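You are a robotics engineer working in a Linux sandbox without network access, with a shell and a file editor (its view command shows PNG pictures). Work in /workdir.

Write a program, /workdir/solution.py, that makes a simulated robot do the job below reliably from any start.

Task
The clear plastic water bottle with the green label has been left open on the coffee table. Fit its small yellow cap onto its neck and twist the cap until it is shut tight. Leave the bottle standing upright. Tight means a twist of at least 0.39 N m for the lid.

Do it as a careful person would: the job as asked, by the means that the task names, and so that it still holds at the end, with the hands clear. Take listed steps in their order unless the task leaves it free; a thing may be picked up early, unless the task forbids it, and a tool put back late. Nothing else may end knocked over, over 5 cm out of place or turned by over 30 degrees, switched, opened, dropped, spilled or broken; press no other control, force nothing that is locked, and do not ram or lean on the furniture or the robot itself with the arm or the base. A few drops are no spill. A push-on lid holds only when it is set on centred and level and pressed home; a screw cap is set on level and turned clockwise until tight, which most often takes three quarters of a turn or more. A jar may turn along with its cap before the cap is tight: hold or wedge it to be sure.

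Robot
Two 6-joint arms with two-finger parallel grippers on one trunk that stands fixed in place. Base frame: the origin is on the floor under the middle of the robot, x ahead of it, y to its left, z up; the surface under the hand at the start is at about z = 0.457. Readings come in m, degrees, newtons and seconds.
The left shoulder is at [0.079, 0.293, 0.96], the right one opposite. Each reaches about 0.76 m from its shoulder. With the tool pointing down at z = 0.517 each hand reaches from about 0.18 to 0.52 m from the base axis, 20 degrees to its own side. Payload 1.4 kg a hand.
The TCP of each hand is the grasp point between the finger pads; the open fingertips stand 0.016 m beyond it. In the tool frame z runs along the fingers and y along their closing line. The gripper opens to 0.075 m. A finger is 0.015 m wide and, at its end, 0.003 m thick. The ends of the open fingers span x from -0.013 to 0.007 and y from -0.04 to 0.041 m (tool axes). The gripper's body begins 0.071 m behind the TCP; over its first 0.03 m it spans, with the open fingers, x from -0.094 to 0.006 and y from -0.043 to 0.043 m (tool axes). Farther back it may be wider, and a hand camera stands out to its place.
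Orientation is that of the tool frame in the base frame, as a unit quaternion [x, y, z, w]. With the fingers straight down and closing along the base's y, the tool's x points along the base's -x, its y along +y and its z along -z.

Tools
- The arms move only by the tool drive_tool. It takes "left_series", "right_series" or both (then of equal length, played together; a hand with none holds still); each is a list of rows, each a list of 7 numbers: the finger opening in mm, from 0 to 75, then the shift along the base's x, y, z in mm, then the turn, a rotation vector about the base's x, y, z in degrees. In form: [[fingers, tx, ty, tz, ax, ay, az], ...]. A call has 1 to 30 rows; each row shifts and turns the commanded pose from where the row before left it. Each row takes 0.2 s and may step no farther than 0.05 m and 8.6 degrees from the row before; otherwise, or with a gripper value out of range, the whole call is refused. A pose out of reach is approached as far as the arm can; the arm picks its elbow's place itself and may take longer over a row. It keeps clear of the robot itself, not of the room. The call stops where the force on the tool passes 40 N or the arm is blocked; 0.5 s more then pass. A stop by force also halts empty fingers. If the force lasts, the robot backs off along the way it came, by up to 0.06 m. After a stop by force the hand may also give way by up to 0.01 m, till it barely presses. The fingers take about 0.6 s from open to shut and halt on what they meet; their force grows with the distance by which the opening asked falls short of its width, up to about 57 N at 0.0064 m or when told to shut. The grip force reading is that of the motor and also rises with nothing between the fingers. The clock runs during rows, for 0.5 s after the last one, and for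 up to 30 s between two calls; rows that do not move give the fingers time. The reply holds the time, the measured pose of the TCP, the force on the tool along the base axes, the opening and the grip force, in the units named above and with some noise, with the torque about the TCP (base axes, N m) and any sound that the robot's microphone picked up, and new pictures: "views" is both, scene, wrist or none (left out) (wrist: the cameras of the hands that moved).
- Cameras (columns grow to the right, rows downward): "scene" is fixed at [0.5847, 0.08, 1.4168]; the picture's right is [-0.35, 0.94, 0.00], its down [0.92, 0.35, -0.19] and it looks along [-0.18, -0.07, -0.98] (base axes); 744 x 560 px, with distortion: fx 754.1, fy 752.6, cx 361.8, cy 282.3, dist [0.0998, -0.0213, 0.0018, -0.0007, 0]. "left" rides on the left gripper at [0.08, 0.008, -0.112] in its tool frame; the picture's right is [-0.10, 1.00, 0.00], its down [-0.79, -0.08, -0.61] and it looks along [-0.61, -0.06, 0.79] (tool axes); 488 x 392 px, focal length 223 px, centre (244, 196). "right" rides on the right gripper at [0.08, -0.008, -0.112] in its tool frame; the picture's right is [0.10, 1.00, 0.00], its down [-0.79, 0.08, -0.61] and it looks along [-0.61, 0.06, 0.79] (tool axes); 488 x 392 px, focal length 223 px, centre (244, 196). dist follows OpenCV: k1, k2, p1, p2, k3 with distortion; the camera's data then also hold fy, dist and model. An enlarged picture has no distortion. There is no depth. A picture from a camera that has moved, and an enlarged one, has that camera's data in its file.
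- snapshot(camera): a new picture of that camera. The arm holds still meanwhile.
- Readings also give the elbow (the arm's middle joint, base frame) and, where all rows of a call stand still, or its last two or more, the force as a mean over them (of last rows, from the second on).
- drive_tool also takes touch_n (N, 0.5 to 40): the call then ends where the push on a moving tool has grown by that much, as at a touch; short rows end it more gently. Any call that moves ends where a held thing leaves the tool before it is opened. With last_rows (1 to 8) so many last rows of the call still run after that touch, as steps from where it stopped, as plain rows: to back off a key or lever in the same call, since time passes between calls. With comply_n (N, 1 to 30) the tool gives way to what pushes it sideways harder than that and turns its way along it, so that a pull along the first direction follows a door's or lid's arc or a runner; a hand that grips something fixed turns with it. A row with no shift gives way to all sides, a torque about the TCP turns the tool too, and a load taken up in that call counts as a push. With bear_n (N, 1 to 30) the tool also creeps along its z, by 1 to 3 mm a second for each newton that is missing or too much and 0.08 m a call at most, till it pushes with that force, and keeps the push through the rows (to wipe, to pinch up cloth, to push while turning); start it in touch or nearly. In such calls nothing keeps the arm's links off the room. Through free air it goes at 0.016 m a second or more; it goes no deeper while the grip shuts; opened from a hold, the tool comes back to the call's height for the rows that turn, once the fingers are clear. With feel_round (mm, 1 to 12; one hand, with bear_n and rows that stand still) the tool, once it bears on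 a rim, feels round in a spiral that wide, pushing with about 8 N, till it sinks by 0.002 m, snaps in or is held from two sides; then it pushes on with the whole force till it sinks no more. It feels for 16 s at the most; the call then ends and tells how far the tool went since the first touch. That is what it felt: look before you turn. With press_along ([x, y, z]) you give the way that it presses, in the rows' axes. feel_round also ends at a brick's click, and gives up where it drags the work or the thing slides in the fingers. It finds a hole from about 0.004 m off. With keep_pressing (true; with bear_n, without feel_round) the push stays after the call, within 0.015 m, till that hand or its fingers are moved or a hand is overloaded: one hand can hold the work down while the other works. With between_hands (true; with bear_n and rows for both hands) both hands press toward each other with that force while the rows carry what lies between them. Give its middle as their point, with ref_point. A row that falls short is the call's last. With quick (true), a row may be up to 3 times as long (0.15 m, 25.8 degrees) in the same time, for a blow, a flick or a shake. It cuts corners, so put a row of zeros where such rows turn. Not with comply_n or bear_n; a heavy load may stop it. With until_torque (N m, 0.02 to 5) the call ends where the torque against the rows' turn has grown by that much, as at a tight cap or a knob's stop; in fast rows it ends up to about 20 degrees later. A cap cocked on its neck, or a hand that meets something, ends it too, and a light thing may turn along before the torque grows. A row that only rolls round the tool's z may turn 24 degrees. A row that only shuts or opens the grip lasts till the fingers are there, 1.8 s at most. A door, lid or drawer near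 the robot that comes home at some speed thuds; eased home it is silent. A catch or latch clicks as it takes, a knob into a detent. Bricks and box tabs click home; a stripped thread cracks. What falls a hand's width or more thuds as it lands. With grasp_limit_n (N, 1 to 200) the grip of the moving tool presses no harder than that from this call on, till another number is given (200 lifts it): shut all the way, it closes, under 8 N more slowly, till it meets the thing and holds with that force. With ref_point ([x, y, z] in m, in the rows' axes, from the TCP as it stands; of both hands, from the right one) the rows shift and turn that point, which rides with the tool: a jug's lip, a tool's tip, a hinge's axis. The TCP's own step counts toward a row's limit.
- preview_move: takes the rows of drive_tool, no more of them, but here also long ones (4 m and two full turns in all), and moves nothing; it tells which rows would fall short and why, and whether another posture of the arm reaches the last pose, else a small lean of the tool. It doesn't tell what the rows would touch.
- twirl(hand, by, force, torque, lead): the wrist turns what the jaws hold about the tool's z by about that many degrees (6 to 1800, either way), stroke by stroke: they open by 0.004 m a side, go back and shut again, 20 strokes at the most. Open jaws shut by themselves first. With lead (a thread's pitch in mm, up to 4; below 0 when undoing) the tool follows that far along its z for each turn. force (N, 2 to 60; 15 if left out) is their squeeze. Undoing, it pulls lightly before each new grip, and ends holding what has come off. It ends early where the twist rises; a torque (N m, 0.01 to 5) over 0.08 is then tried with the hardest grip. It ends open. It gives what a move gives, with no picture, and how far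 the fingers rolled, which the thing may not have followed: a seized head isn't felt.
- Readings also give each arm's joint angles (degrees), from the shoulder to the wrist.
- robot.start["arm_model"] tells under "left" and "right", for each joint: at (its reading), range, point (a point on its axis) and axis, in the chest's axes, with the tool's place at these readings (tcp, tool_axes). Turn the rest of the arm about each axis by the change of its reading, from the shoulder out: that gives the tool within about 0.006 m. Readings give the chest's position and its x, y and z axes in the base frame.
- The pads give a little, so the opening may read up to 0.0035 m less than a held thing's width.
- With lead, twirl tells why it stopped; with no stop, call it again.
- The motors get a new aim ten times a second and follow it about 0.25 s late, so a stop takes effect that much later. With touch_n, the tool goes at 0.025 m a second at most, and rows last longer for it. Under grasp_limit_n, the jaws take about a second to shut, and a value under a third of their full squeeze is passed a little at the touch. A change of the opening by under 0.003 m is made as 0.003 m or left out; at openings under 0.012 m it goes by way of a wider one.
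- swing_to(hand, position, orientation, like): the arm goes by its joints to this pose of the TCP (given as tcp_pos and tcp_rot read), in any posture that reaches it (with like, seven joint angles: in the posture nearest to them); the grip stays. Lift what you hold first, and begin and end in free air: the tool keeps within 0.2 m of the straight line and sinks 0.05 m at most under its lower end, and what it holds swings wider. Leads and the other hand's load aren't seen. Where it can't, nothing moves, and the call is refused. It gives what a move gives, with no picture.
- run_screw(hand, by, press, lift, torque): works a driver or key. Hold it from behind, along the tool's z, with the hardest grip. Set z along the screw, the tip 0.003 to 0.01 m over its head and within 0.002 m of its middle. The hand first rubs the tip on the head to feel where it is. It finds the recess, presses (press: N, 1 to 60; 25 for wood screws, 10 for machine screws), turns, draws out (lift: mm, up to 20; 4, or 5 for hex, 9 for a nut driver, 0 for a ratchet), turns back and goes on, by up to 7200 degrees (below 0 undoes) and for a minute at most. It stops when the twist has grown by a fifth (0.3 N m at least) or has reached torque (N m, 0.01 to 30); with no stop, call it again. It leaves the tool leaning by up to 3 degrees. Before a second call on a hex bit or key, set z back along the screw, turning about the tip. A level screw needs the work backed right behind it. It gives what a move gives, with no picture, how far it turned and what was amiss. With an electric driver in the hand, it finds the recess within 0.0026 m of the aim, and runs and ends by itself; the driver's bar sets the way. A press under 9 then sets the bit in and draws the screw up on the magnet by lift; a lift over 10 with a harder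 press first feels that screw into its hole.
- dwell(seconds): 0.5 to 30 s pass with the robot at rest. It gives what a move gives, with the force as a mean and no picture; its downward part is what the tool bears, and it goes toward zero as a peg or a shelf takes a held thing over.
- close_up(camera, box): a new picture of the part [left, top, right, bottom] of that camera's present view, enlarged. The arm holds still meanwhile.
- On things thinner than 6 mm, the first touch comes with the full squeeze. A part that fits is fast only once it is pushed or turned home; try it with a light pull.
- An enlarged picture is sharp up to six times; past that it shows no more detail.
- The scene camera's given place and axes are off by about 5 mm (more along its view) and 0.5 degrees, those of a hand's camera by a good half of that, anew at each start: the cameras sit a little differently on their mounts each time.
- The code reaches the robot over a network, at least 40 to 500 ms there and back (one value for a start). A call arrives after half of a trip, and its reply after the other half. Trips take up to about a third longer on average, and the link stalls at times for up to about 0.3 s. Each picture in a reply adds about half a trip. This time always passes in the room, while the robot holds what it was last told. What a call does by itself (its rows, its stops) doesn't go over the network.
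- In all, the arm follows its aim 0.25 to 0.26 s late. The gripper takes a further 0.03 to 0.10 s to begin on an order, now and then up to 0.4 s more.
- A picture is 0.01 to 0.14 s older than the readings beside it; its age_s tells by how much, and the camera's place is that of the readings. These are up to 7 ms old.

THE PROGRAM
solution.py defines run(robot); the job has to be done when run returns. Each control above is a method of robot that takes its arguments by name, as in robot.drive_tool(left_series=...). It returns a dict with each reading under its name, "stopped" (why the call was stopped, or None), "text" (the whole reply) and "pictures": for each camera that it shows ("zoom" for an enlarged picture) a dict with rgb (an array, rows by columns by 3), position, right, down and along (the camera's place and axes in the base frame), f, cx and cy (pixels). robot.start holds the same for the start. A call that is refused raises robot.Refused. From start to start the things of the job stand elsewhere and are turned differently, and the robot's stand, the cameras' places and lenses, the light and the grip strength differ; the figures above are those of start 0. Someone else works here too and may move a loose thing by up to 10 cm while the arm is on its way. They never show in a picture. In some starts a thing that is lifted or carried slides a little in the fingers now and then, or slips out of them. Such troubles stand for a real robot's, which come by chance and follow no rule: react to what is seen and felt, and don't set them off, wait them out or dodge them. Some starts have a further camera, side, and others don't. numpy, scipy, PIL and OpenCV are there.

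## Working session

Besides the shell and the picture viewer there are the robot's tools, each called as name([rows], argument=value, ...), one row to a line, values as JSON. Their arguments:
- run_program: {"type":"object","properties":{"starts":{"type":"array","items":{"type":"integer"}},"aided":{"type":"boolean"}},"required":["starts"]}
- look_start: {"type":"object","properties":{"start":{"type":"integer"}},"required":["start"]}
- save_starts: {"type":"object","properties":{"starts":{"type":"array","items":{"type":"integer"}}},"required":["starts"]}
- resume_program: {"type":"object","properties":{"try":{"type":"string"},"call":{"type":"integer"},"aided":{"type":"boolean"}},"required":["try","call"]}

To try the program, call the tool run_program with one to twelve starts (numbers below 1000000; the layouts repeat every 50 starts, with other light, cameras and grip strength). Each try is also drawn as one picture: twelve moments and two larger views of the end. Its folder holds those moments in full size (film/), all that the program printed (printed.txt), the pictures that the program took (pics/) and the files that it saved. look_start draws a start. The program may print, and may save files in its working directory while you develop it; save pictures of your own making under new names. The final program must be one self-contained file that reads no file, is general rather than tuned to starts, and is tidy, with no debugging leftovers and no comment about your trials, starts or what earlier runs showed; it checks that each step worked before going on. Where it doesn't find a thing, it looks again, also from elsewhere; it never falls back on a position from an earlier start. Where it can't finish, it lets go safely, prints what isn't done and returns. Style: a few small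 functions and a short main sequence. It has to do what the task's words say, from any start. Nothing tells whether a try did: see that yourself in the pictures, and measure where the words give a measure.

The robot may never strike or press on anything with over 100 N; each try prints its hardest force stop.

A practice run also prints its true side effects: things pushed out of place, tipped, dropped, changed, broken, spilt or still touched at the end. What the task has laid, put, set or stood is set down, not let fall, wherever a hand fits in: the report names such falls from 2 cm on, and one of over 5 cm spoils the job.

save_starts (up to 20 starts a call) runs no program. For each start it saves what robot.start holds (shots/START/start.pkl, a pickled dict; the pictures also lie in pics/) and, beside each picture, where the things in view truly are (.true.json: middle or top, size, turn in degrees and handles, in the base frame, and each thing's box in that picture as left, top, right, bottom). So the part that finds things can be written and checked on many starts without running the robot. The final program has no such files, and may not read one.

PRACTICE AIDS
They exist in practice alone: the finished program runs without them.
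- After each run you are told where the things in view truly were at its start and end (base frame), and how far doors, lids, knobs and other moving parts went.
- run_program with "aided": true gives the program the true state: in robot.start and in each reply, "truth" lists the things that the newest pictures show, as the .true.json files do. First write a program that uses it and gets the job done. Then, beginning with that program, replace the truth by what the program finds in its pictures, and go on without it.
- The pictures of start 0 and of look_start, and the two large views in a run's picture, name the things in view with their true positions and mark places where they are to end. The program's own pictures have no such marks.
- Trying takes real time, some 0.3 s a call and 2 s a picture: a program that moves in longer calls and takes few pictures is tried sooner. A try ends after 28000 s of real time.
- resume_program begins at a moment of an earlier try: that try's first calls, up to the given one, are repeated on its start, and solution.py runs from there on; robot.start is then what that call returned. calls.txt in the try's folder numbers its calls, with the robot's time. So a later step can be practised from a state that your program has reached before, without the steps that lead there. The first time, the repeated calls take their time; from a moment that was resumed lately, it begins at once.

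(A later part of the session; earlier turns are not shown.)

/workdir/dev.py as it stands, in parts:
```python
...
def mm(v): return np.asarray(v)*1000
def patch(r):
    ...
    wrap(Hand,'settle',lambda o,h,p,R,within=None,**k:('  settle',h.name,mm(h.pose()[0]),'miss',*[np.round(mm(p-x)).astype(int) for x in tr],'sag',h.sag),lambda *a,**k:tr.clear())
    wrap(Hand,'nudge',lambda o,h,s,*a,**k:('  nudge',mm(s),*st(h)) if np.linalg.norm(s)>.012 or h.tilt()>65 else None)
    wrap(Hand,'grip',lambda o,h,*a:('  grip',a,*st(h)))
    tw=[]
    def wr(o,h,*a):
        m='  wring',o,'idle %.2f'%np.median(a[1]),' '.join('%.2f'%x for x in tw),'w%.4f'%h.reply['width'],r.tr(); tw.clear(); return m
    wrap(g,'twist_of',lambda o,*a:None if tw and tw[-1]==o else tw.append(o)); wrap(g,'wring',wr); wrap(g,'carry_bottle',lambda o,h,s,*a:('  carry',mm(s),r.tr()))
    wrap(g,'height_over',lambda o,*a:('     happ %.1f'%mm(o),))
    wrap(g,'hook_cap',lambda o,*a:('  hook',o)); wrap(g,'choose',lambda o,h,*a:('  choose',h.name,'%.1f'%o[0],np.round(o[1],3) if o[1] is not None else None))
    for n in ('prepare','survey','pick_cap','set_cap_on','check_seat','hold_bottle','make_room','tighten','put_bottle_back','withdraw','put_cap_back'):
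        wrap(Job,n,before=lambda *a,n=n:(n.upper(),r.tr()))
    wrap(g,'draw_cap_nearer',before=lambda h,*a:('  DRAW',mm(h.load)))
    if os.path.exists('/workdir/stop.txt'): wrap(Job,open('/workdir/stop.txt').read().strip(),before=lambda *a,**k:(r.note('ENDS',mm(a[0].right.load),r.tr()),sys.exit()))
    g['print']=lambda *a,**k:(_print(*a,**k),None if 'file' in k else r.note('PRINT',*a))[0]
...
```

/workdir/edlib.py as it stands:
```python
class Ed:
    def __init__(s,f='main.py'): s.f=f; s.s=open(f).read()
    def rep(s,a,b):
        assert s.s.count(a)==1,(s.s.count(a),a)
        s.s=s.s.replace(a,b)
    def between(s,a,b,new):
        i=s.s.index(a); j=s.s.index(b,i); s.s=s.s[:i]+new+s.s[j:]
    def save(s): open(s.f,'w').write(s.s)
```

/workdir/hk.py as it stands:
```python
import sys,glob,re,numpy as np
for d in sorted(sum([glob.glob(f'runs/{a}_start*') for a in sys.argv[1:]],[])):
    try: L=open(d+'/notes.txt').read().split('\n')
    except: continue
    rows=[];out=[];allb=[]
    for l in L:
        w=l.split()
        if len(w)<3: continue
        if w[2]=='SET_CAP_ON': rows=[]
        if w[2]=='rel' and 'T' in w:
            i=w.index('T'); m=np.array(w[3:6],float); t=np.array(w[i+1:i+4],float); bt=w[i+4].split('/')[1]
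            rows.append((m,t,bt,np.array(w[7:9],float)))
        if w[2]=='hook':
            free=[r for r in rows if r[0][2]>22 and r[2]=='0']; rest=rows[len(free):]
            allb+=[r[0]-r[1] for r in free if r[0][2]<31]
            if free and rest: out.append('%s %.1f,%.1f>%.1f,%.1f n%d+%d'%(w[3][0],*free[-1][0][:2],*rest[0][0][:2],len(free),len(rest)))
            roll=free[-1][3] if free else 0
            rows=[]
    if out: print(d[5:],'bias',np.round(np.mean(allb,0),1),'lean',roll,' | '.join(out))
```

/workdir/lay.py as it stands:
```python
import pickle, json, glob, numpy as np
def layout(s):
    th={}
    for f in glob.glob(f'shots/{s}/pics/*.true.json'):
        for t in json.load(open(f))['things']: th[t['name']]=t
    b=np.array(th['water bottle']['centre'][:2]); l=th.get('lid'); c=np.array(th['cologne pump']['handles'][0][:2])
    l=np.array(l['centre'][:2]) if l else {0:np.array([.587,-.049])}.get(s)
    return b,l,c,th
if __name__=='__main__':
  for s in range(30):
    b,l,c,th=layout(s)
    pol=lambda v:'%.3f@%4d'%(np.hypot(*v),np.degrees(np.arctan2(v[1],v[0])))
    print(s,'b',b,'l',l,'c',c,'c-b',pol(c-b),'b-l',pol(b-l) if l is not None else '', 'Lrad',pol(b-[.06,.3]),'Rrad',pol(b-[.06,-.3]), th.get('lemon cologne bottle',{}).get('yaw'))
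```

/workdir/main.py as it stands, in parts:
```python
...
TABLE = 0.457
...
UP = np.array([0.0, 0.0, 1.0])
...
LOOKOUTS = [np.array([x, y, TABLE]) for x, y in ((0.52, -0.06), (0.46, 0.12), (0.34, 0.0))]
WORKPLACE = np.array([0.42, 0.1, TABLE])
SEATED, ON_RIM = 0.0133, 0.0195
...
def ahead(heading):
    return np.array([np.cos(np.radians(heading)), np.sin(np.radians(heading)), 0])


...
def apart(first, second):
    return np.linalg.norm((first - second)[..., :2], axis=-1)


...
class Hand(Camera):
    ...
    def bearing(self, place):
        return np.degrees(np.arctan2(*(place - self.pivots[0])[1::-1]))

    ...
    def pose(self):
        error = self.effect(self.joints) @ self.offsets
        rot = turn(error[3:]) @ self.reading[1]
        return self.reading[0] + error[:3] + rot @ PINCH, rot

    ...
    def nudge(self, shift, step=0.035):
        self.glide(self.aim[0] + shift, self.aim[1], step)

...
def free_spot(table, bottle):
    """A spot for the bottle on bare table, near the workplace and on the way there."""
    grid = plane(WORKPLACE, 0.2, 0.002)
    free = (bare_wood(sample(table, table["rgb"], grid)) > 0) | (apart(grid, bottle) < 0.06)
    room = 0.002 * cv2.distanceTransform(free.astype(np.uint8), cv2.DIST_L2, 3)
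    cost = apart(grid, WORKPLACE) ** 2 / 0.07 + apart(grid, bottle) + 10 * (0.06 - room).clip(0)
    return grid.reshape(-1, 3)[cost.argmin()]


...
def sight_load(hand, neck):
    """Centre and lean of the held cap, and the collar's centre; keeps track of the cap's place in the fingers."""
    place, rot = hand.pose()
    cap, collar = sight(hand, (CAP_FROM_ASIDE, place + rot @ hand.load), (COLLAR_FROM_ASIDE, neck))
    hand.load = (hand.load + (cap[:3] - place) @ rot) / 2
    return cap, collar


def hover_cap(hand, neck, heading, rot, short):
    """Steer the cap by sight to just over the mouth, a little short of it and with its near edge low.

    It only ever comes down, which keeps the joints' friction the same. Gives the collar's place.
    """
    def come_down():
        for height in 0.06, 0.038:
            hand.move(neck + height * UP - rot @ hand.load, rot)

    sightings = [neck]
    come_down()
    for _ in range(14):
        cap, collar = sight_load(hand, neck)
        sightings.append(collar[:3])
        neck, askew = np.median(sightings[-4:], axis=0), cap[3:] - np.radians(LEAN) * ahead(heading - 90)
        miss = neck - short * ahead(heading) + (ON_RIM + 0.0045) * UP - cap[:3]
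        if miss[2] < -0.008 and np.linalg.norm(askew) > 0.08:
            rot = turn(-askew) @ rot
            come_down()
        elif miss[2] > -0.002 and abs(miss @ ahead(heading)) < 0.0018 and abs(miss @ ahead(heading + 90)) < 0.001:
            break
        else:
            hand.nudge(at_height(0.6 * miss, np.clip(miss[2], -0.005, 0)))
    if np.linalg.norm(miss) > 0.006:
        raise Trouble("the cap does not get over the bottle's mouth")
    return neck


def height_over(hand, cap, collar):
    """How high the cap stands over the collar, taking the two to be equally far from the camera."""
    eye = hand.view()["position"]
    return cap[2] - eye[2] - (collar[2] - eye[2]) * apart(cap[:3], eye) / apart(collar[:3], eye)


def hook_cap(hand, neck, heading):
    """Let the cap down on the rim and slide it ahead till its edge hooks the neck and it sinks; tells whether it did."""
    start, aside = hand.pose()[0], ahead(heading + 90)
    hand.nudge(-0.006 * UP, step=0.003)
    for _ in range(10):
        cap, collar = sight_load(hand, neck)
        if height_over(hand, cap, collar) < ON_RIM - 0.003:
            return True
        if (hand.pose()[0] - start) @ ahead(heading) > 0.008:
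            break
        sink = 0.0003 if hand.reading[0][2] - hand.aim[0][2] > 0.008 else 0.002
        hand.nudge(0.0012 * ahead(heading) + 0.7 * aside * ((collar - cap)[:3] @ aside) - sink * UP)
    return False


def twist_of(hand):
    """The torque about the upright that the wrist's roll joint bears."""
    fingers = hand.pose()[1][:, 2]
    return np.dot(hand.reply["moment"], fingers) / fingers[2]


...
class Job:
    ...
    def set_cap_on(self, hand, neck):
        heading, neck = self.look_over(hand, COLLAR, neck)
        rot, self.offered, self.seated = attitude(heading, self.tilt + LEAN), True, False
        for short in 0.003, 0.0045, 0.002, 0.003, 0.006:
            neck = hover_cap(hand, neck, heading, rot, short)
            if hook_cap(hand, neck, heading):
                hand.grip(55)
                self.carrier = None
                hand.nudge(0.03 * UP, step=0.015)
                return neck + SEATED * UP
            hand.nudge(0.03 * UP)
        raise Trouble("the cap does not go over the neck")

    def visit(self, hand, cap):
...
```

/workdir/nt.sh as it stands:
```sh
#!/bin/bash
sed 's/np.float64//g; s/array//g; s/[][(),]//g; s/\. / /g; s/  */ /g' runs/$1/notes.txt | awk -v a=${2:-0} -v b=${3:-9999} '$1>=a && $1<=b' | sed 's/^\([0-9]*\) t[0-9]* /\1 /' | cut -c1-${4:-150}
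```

```bash
cd /workdir; cp main.py main_v7.py; cat > e.py <<'E'
from edlib import Ed
e=Ed()
e.rep('''def hover_cap(hand, neck, heading, rot, short):
    """Steer the cap by sight to just over the mouth, a little short of it and with its near edge low.
''','''def hover_cap(hand, neck, heading, rot, offset):
    """Steer the cap by sight to just over the mouth, at a small offset from it and with its near edge low.
''')
e.rep("miss = neck - short * ahead(heading) + (ON_RIM","miss = neck + offset + (ON_RIM")
e.between("def hook_cap(","def twist_of(",'''def hook_cap(hand, neck, heading):
    """Let the cap down on the rim and slide it ahead till its edge hooks the neck and it sinks.

    Gives whether it did, and how far to the side it strayed. A pressing arm slides outward, so it presses aslant.
    """
    start, aside, strays = hand.pose()[0], ahead(heading + 90), []
    press = -UP - aside * (ahead(hand.bearing(neck)) @ aside)
    hand.nudge(0.002 * press - 0.004 * UP, step=0.003)
    for _ in range(10):
        cap, collar = sight_load(hand, neck)
        sunk = height_over(hand, cap, collar) < ON_RIM - 0.003
        strays.append(aside * ((cap - collar)[:3] @ aside))
        if sunk or (hand.pose()[0] - start) @ ahead(heading) > 0.008:
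            break
        sink = 0.0003 if hand.reading[0][2] - hand.aim[0][2] > 0.008 else 0.002
        hand.nudge(0.0012 * ahead(heading) - 0.7 * strays[-1] + sink * press)
    return sunk, np.median(strays, axis=0)


''')
e.rep('''        for short in 0.003, 0.0045, 0.002, 0.003, 0.006:
            neck = hover_cap(hand, neck, heading, rot, short)
            if hook_cap(hand, neck, heading):
''','''        lead = np.zeros(3)
        for short in 0.003, 0.0045, 0.002, 0.003, 0.006:
            neck = hover_cap(hand, neck, heading, rot, lead - short * ahead(heading))
            sunk, stray = hook_cap(hand, neck, heading)
            if sunk:
''')
e.rep('''                return neck + SEATED * UP
            hand.nudge(0.03 * UP)
''','''                return neck + SEATED * UP
            lead = (lead - stray).clip(-0.002, 0.002)
            hand.nudge(0.03 * UP)
''')
e.rep("WORKPLACE = np.array([0.42, 0.1, TABLE])","WORKPLACE = np.array([0.44, 0.08, TABLE])")
e.rep("apart(grid, WORKPLACE) ** 2 / 0.07","apart(grid, WORKPLACE) ** 2 / 0.04")
e.save()
d=Ed('dev.py'); d.rep("lambda o,*a:('  hook',o))","lambda o,*a:('  hook',o[0],mm(o[1])))"); d.save()
E
python3 e.py; cat main.py dev.py > solution.py; cat stop.txt 2>/dev/null; python3 lay.py | head -32
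```

```text
0 b [0.564 0.136] l [ 0.587 -0.049] c [0.46 0.29] c-b 0.186@ 124 b-l 0.186@  97 Lrad 0.530@ -18 Rrad 0.666@  40 -135.0
1 b [0.479 0.114] l [ 0.552 -0.014] c [0.424 0.325] c-b 0.218@ 104 b-l 0.147@ 119 Lrad 0.458@ -23 Rrad 0.589@  44 -135.0
2 b [0.503 0.125] l [ 0.516 -0.049] c [0.389 0.29 ] c-b 0.201@ 124 b-l 0.174@  94 Lrad 0.476@ -21 Rrad 0.614@  43 -135.0
3 b [0.593 0.05 ] l [ 0.587 -0.049] c [0.46 0.29] c-b 0.274@ 118 b-l 0.099@  86 Lrad 0.589@ -25 Rrad 0.638@  33 -135.0
4 b [0.452 0.05 ] l None c [0.424 0.325] c-b 0.276@  95 b-l  Lrad 0.465@ -32 Rrad 0.526@  41 -135.0
5 b [0.576 0.066] l [ 0.516 -0.049] c [0.389 0.29 ] c-b 0.292@ 129 b-l 0.130@  62 Lrad 0.567@ -24 Rrad 0.633@  35 -135.0
6 b [ 0.26  -0.047] l [ 0.481 -0.085] c [0.354 0.255] c-b 0.316@  72 b-l 0.224@ 170 Lrad 0.401@ -60 Rrad 0.323@  51 -135.0
7 b [0.484 0.142] l None c [0.424 0.325] c-b 0.193@ 108 b-l  Lrad 0.452@ -20 Rrad 0.612@  46 -135.0
8 b [0.287 0.003] l [ 0.516 -0.049] c [0.389 0.29 ] c-b 0.305@  70 b-l 0.235@ 167 Lrad 0.374@ -52 Rrad 0.379@  53 -135.0
9 b [0.325 0.035] l [0.516 0.021] c [0.389 0.361] c-b 0.332@  78 b-l 0.192@ 175 Lrad 0.375@ -45 Rrad 0.427@  51 -135.0
10 b [0.417 0.004] l [ 0.481 -0.085] c [0.354 0.255] c-b 0.259@ 104 b-l 0.110@ 125 Lrad 0.464@ -39 Rrad 0.469@  40 -135.0
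11 b [0.358 0.024] l [ 0.481 -0.014] c [0.354 0.325] c-b 0.301@  90 b-l 0.129@ 162 Lrad 0.406@ -42 Rrad 0.440@  47 -135.0
12 b [0.398 0.197] l [ 0.53 -0.1 ] c [0.68 0.23] c-b 0.284@   6 b-l 0.325@ 113 Lrad 0.353@ -16 Rrad 0.601@  55 None
13 b [0.391 0.12 ] l [ 0.48 -0.15] c [0.63 0.18] c-b 0.246@  14 b-l 0.284@ 108 Lrad 0.377@ -28 Rrad 0.535@  51 180.0
14 b [0.47  0.207] l None c [0.389 0.361] c-b 0.174@ 117 b-l  Lrad 0.420@ -12 Rrad 0.652@  51 -135.0
15 b [0.317 0.058] l [ 0.481 -0.014] c [0.354 0.325] c-b 0.270@  82 b-l 0.179@ 156 Lrad 0.353@ -43 Rrad 0.441@  54 -135.0
16 b [ 0.332 -0.018] l [ 0.516 -0.049] c [0.389 0.29 ] c-b 0.313@  79 b-l 0.187@ 170 Lrad 0.418@ -49 Rrad 0.392@  46 -135.0
17 b [0.506 0.016] l [ 0.516 -0.12 ] c [0.389 0.219] c-b 0.234@ 119 b-l 0.136@  94 Lrad 0.529@ -32 Rrad 0.547@  35 -135.0
18 b [0.356 0.084] l [0.516 0.021] c [0.389 0.361] c-b 0.279@  83 b-l 0.172@ 158 Lrad 0.366@ -36 Rrad 0.485@  52 -135.0
19 b [ 0.364 -0.035] l [ 0.481 -0.085] c [0.354 0.255] c-b 0.290@  91 b-l 0.127@ 156 Lrad 0.452@ -47 Rrad 0.403@  41 -135.0
20 b [ 0.279 -0.013] l [ 0.481 -0.085] c [0.354 0.255] c-b 0.278@  74 b-l 0.214@ 160 Lrad 0.382@ -55 Rrad 0.361@  52 -135.0
21 b [0.45  0.091] l None c [0.389 0.29 ] c-b 0.208@ 107 b-l  Lrad 0.442@ -28 Rrad 0.552@  45 -135.0
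22 b [0.369 0.1  ] l [ 0.516 -0.049] c [0.389 0.29 ] c-b 0.191@  83 b-l 0.209@ 134 Lrad 0.368@ -32 Rrad 0.505@  52 -135.0
23 b [0.351 0.153] l [ 0.552 -0.014] c [0.424 0.325] c-b 0.187@  67 b-l 0.261@ 140 Lrad 0.326@ -26 Rrad 0.538@  57 -135.0
24 b [0.316 0.002] l [ 0.516 -0.12 ] c [0.389 0.219] c-b 0.229@  71 b-l 0.234@ 148 Lrad 0.393@ -49 Rrad 0.396@  49 -135.0
25 b [0.269 0.069] l [0.516 0.021] c [0.389 0.361] c-b 0.316@  67 b-l 0.252@ 169 Lrad 0.312@ -47 Rrad 0.424@  60 -135.0
26 b [ 0.372 -0.064] l [ 0.516 -0.12 ] c [0.389 0.219] c-b 0.284@  86 b-l 0.155@ 158 Lrad 0.479@ -49 Rrad 0.391@  37 -135.0
27 b [0.467 0.215] l [ 0.552 -0.014] c [0.424 0.325] c-b 0.118@ 111 b-l 0.244@ 110 Lrad 0.416@ -11 Rrad 0.656@  51 -135.0
28 b [ 0.46  -0.071] l [ 0.552 -0.085] c [0.424 0.255] c-b 0.328@  96 b-l 0.093@ 171 Lrad 0.546@ -42 Rrad 0.461@  29 -135.0
29 b [0.32  0.173] l [ 0.516 -0.049] c [0.389 0.29 ] c-b 0.136@  59 b-l 0.296@ 131 Lrad 0.289@ -26 Rrad 0.540@  61 -135.0
```

run_program(starts=[156], aided=true)

```text
start 156: the program ran to its end; ended at 240 s after 153 calls; force stops 0; side effects: none; picture: runs/032_start156/film.png
truly, at the start (base frame, m): water bottle middle [0.26, -0.047, 0.563], turned -22.0 degrees; cologne pump middle [0.345, 0.263, 0.621], slid to -0.0 (shut 0.0, open 0.014); lemon cologne bottle middle [0.354, 0.255, 0.526], turned -135.0 degrees; lid middle [0.481, -0.085, 0.463], turned -135.0 degrees; television remote channel three key middle [0.553, 0.132, 0.477], slid to -0.0 (shut 0.0, open 0.003); television remote channel four key middle [0.57, 0.115, 0.477], slid to -0.0 (shut 0.0, open 0.003); television remote channel one key middle [0.57, 0.148, 0.477], slid to -0.0 (shut 0.0, open 0.003); television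 remote channel two key middle [0.587, 0.132, 0.477], slid to -0.0 (shut 0.0, open 0.003); television remote softer key middle [0.591, 0.17, 0.477], slid to -0.0 (shut 0.0, open 0.003); television remote last channel key middle [0.608, 0.153, 0.477], slid to -0.0 (shut 0.0, open 0.003)
truly, at the end (base frame, m): water bottle middle [0.281, -0.036, 0.563], turned -20.0 degrees; cologne pump middle [0.345, 0.263, 0.621], slid to -0.0 (shut 0.0, open 0.014); lid middle [0.281, -0.036, 0.667], turned 29.0 degrees; lemon cologne bottle middle [0.354, 0.255, 0.526], turned -135.0 degrees; turkish delight middle [0.462, 0.406, 0.478], turned -135.0 degrees; turkish delight middle [0.484, 0.385, 0.478], turned -119.0 degrees; turkish delight middle [0.505, 0.363, 0.478], turned -103.0 degrees; turkish delight middle [0.485, 0.429, 0.478], turned -127.0 degrees; turkish delight middle [0.506, 0.407, 0.478], turned -111.0 degrees; meze plate middle [0.495, 0.396, 0.47], turned -135.0 degrees; backgammon checker middle [0.338, 0.519, 0.469], turned -135.0 degrees; turkish delight middle [0.528, 0.386, 0.478], turned -96.0 degrees; die middle [0.166, 0.449, 0.471], turned -80.0 degrees; backgammon checker middle [0.363, 0.544, 0.469], turned -135.0 degrees; backgammon checker middle [0.118, 0.299, 0.469], turned -135.0 degrees
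truly, parts that move: cologne pump slides from 0 (shut) to 14 (open) mm: -0 at the start, -0 to -0 on the way, -0 at the end; television remote channel three key slides from 0 (shut) to 3 (open) mm: -0 at the start, -0 to -0 on the way, -0 at the end; television remote channel four key slides from 0 (shut) to 3 (open) mm: -0 at the start, -0 to -0 on the way, -0 at the end; television remote channel one key slides from 0 (shut) to 3 (open) mm: -0 at the start, -0 to -0 on the way, -0 at the end; television remote channel two key slides from 0 (shut) to 3 (open) mm: -0 at the start, -0 to -0 on the way, -0 at the end; television remote softer key slides from 0 (shut) to 3 (open) mm: -0 at the start, -0 to -0 on the way, -0 at the end; television remote last channel key slides from 0 (shut) to 3 (open) mm: -0 at the start, -0 to -0 on the way, -0 at the end; air conditioner remote power key slides from 0 (shut) to 3 (open) mm: -0 at the start, -0 to -0 on the way, -0 at the end
```

```bash
cd /workdir; python3 sm.py 032; python3 hk.py 032; ./nt.sh 032_start156 28 60 130 | grep -v happ | head -24
```

```text
156: [t240 281 -36 667 t0 t0 turned 265] SU4 PI11 SE21 c(4.5 95.9) hT CH49 HO50 c(3.3 96.5 72 0.6) MA65 c(524 0 39.9 130) CARRY TI79 WF12:.06/.11 WT14:.54/.61 WT3:.63/.65 PU132 CARRY WI139 c(3 80.2) WI151
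032_start156 bias [-0.3  0.3  0.6] lean [-0.3 -5.9] T -1.8,-0.7>-2.3,0.4 n3+4
29 choose right 4.5 95.941
31 grain 0.5 -0.2 -0.6 -0.8 0.1 0.1 sd 1.5 1.1 1 
32 measure bottle ok 261.9 -47.2 652.3 d -0.8 4.9 -4.7 lean 0 -0 q0.80 l0.92 | lid 263 -51 744 y-67 t1 bot 260 -47 563 y-22 t0
35 rel 0.6 0.9 35.9 L -0.4 -6.0 T 1.1 0.9 35.0 t7/0 N -2.0 -0.3 2.0 lag 0.0 ld 1.0 -0.0 1.5 q 81 81
37 rel -0.8 1.5 30.6 L -0.2 -5.9 T 0.1 1.0 30.0 t7/0 N -0.4 -0.2 0.9 lag -0.3 ld 1.1 -0.3 1.4 q 82 77
39 rel -1.8 -0.7 25.5 L -0.3 -5.9 T -2.1 -0.8 25.0 t7/0 N -0.7 0.0 0.0 lag -0.3 ld 0.9 -0.6 1.3 q 77 80
41 rel -2.3 0.4 20.0 L -0.4 -5.8 T -3.0 0.3 19.0 t7/0 N -0.2 0.1 0.4 lag 0.5 ld 1.0 -0.6 1.7 q 79 84
43 rel -1.9 -0.4 19.2 L -0.7 -6.3 T -2.1 -0.8 18.0 t7/0 N 1.5 0.5 0.3 lag 1.5 ld 0.9 -0.6 1.6 q 78 85
45 rel -0.7 -0.6 18.9 L -1.0 -6.8 T -1.1 -0.9 18.0 t8/1 N 3.2 -0.2 1.0 lag 3.8 ld 0.9 -0.8 1.6 q 76 86
47 rel 1.2 0.1 14.7 L -0.8 -6.0 T -1.0 0.1 14.0 t7/0 N 1.2 2.2 0.9 lag 1.7 ld 0.7 -0.8 1.5 q 79 82
47 hook True 0.2 0 0 
48 grip 55 right 259.4 -47.7 671.3 lag 2 -0.1 1.2 F 0.7 -1.3 2.9 w 0.0547 0.0
49 nudge 0 0 30 right 257.3 -48.7 696.3 lag 0.1 -0.9 -3.5 F 2.4 -0.3 -0.9 w 0.0547 0.1
49 CHECK_SEAT | lid 259 -46 670 y-68 t0 bot 259 -46 563 y-22 t0
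50 rel -0.1 0.0 13.9 L -0.2 -0.3 T 0.0 0.0 13.0 t0/0 N 1.3 1.9 0.3 lag -3.3 ld 0.5 -0.9 1.8 q 83 82
50 HOLD_BOTTLE | lid 259 -46 670 y-68 t0 bot 259 -46 563 y-22 t0
57 choose right 3.3 96.5 72 0.6
59 settle right 274.9 -147.1 552.7 miss -3 0 2 sag -0.1 -0.2 0 0.4 -0.3 -0.4
60 fingers -0.7 0.1 1.3 q0.74
60 grain None
```

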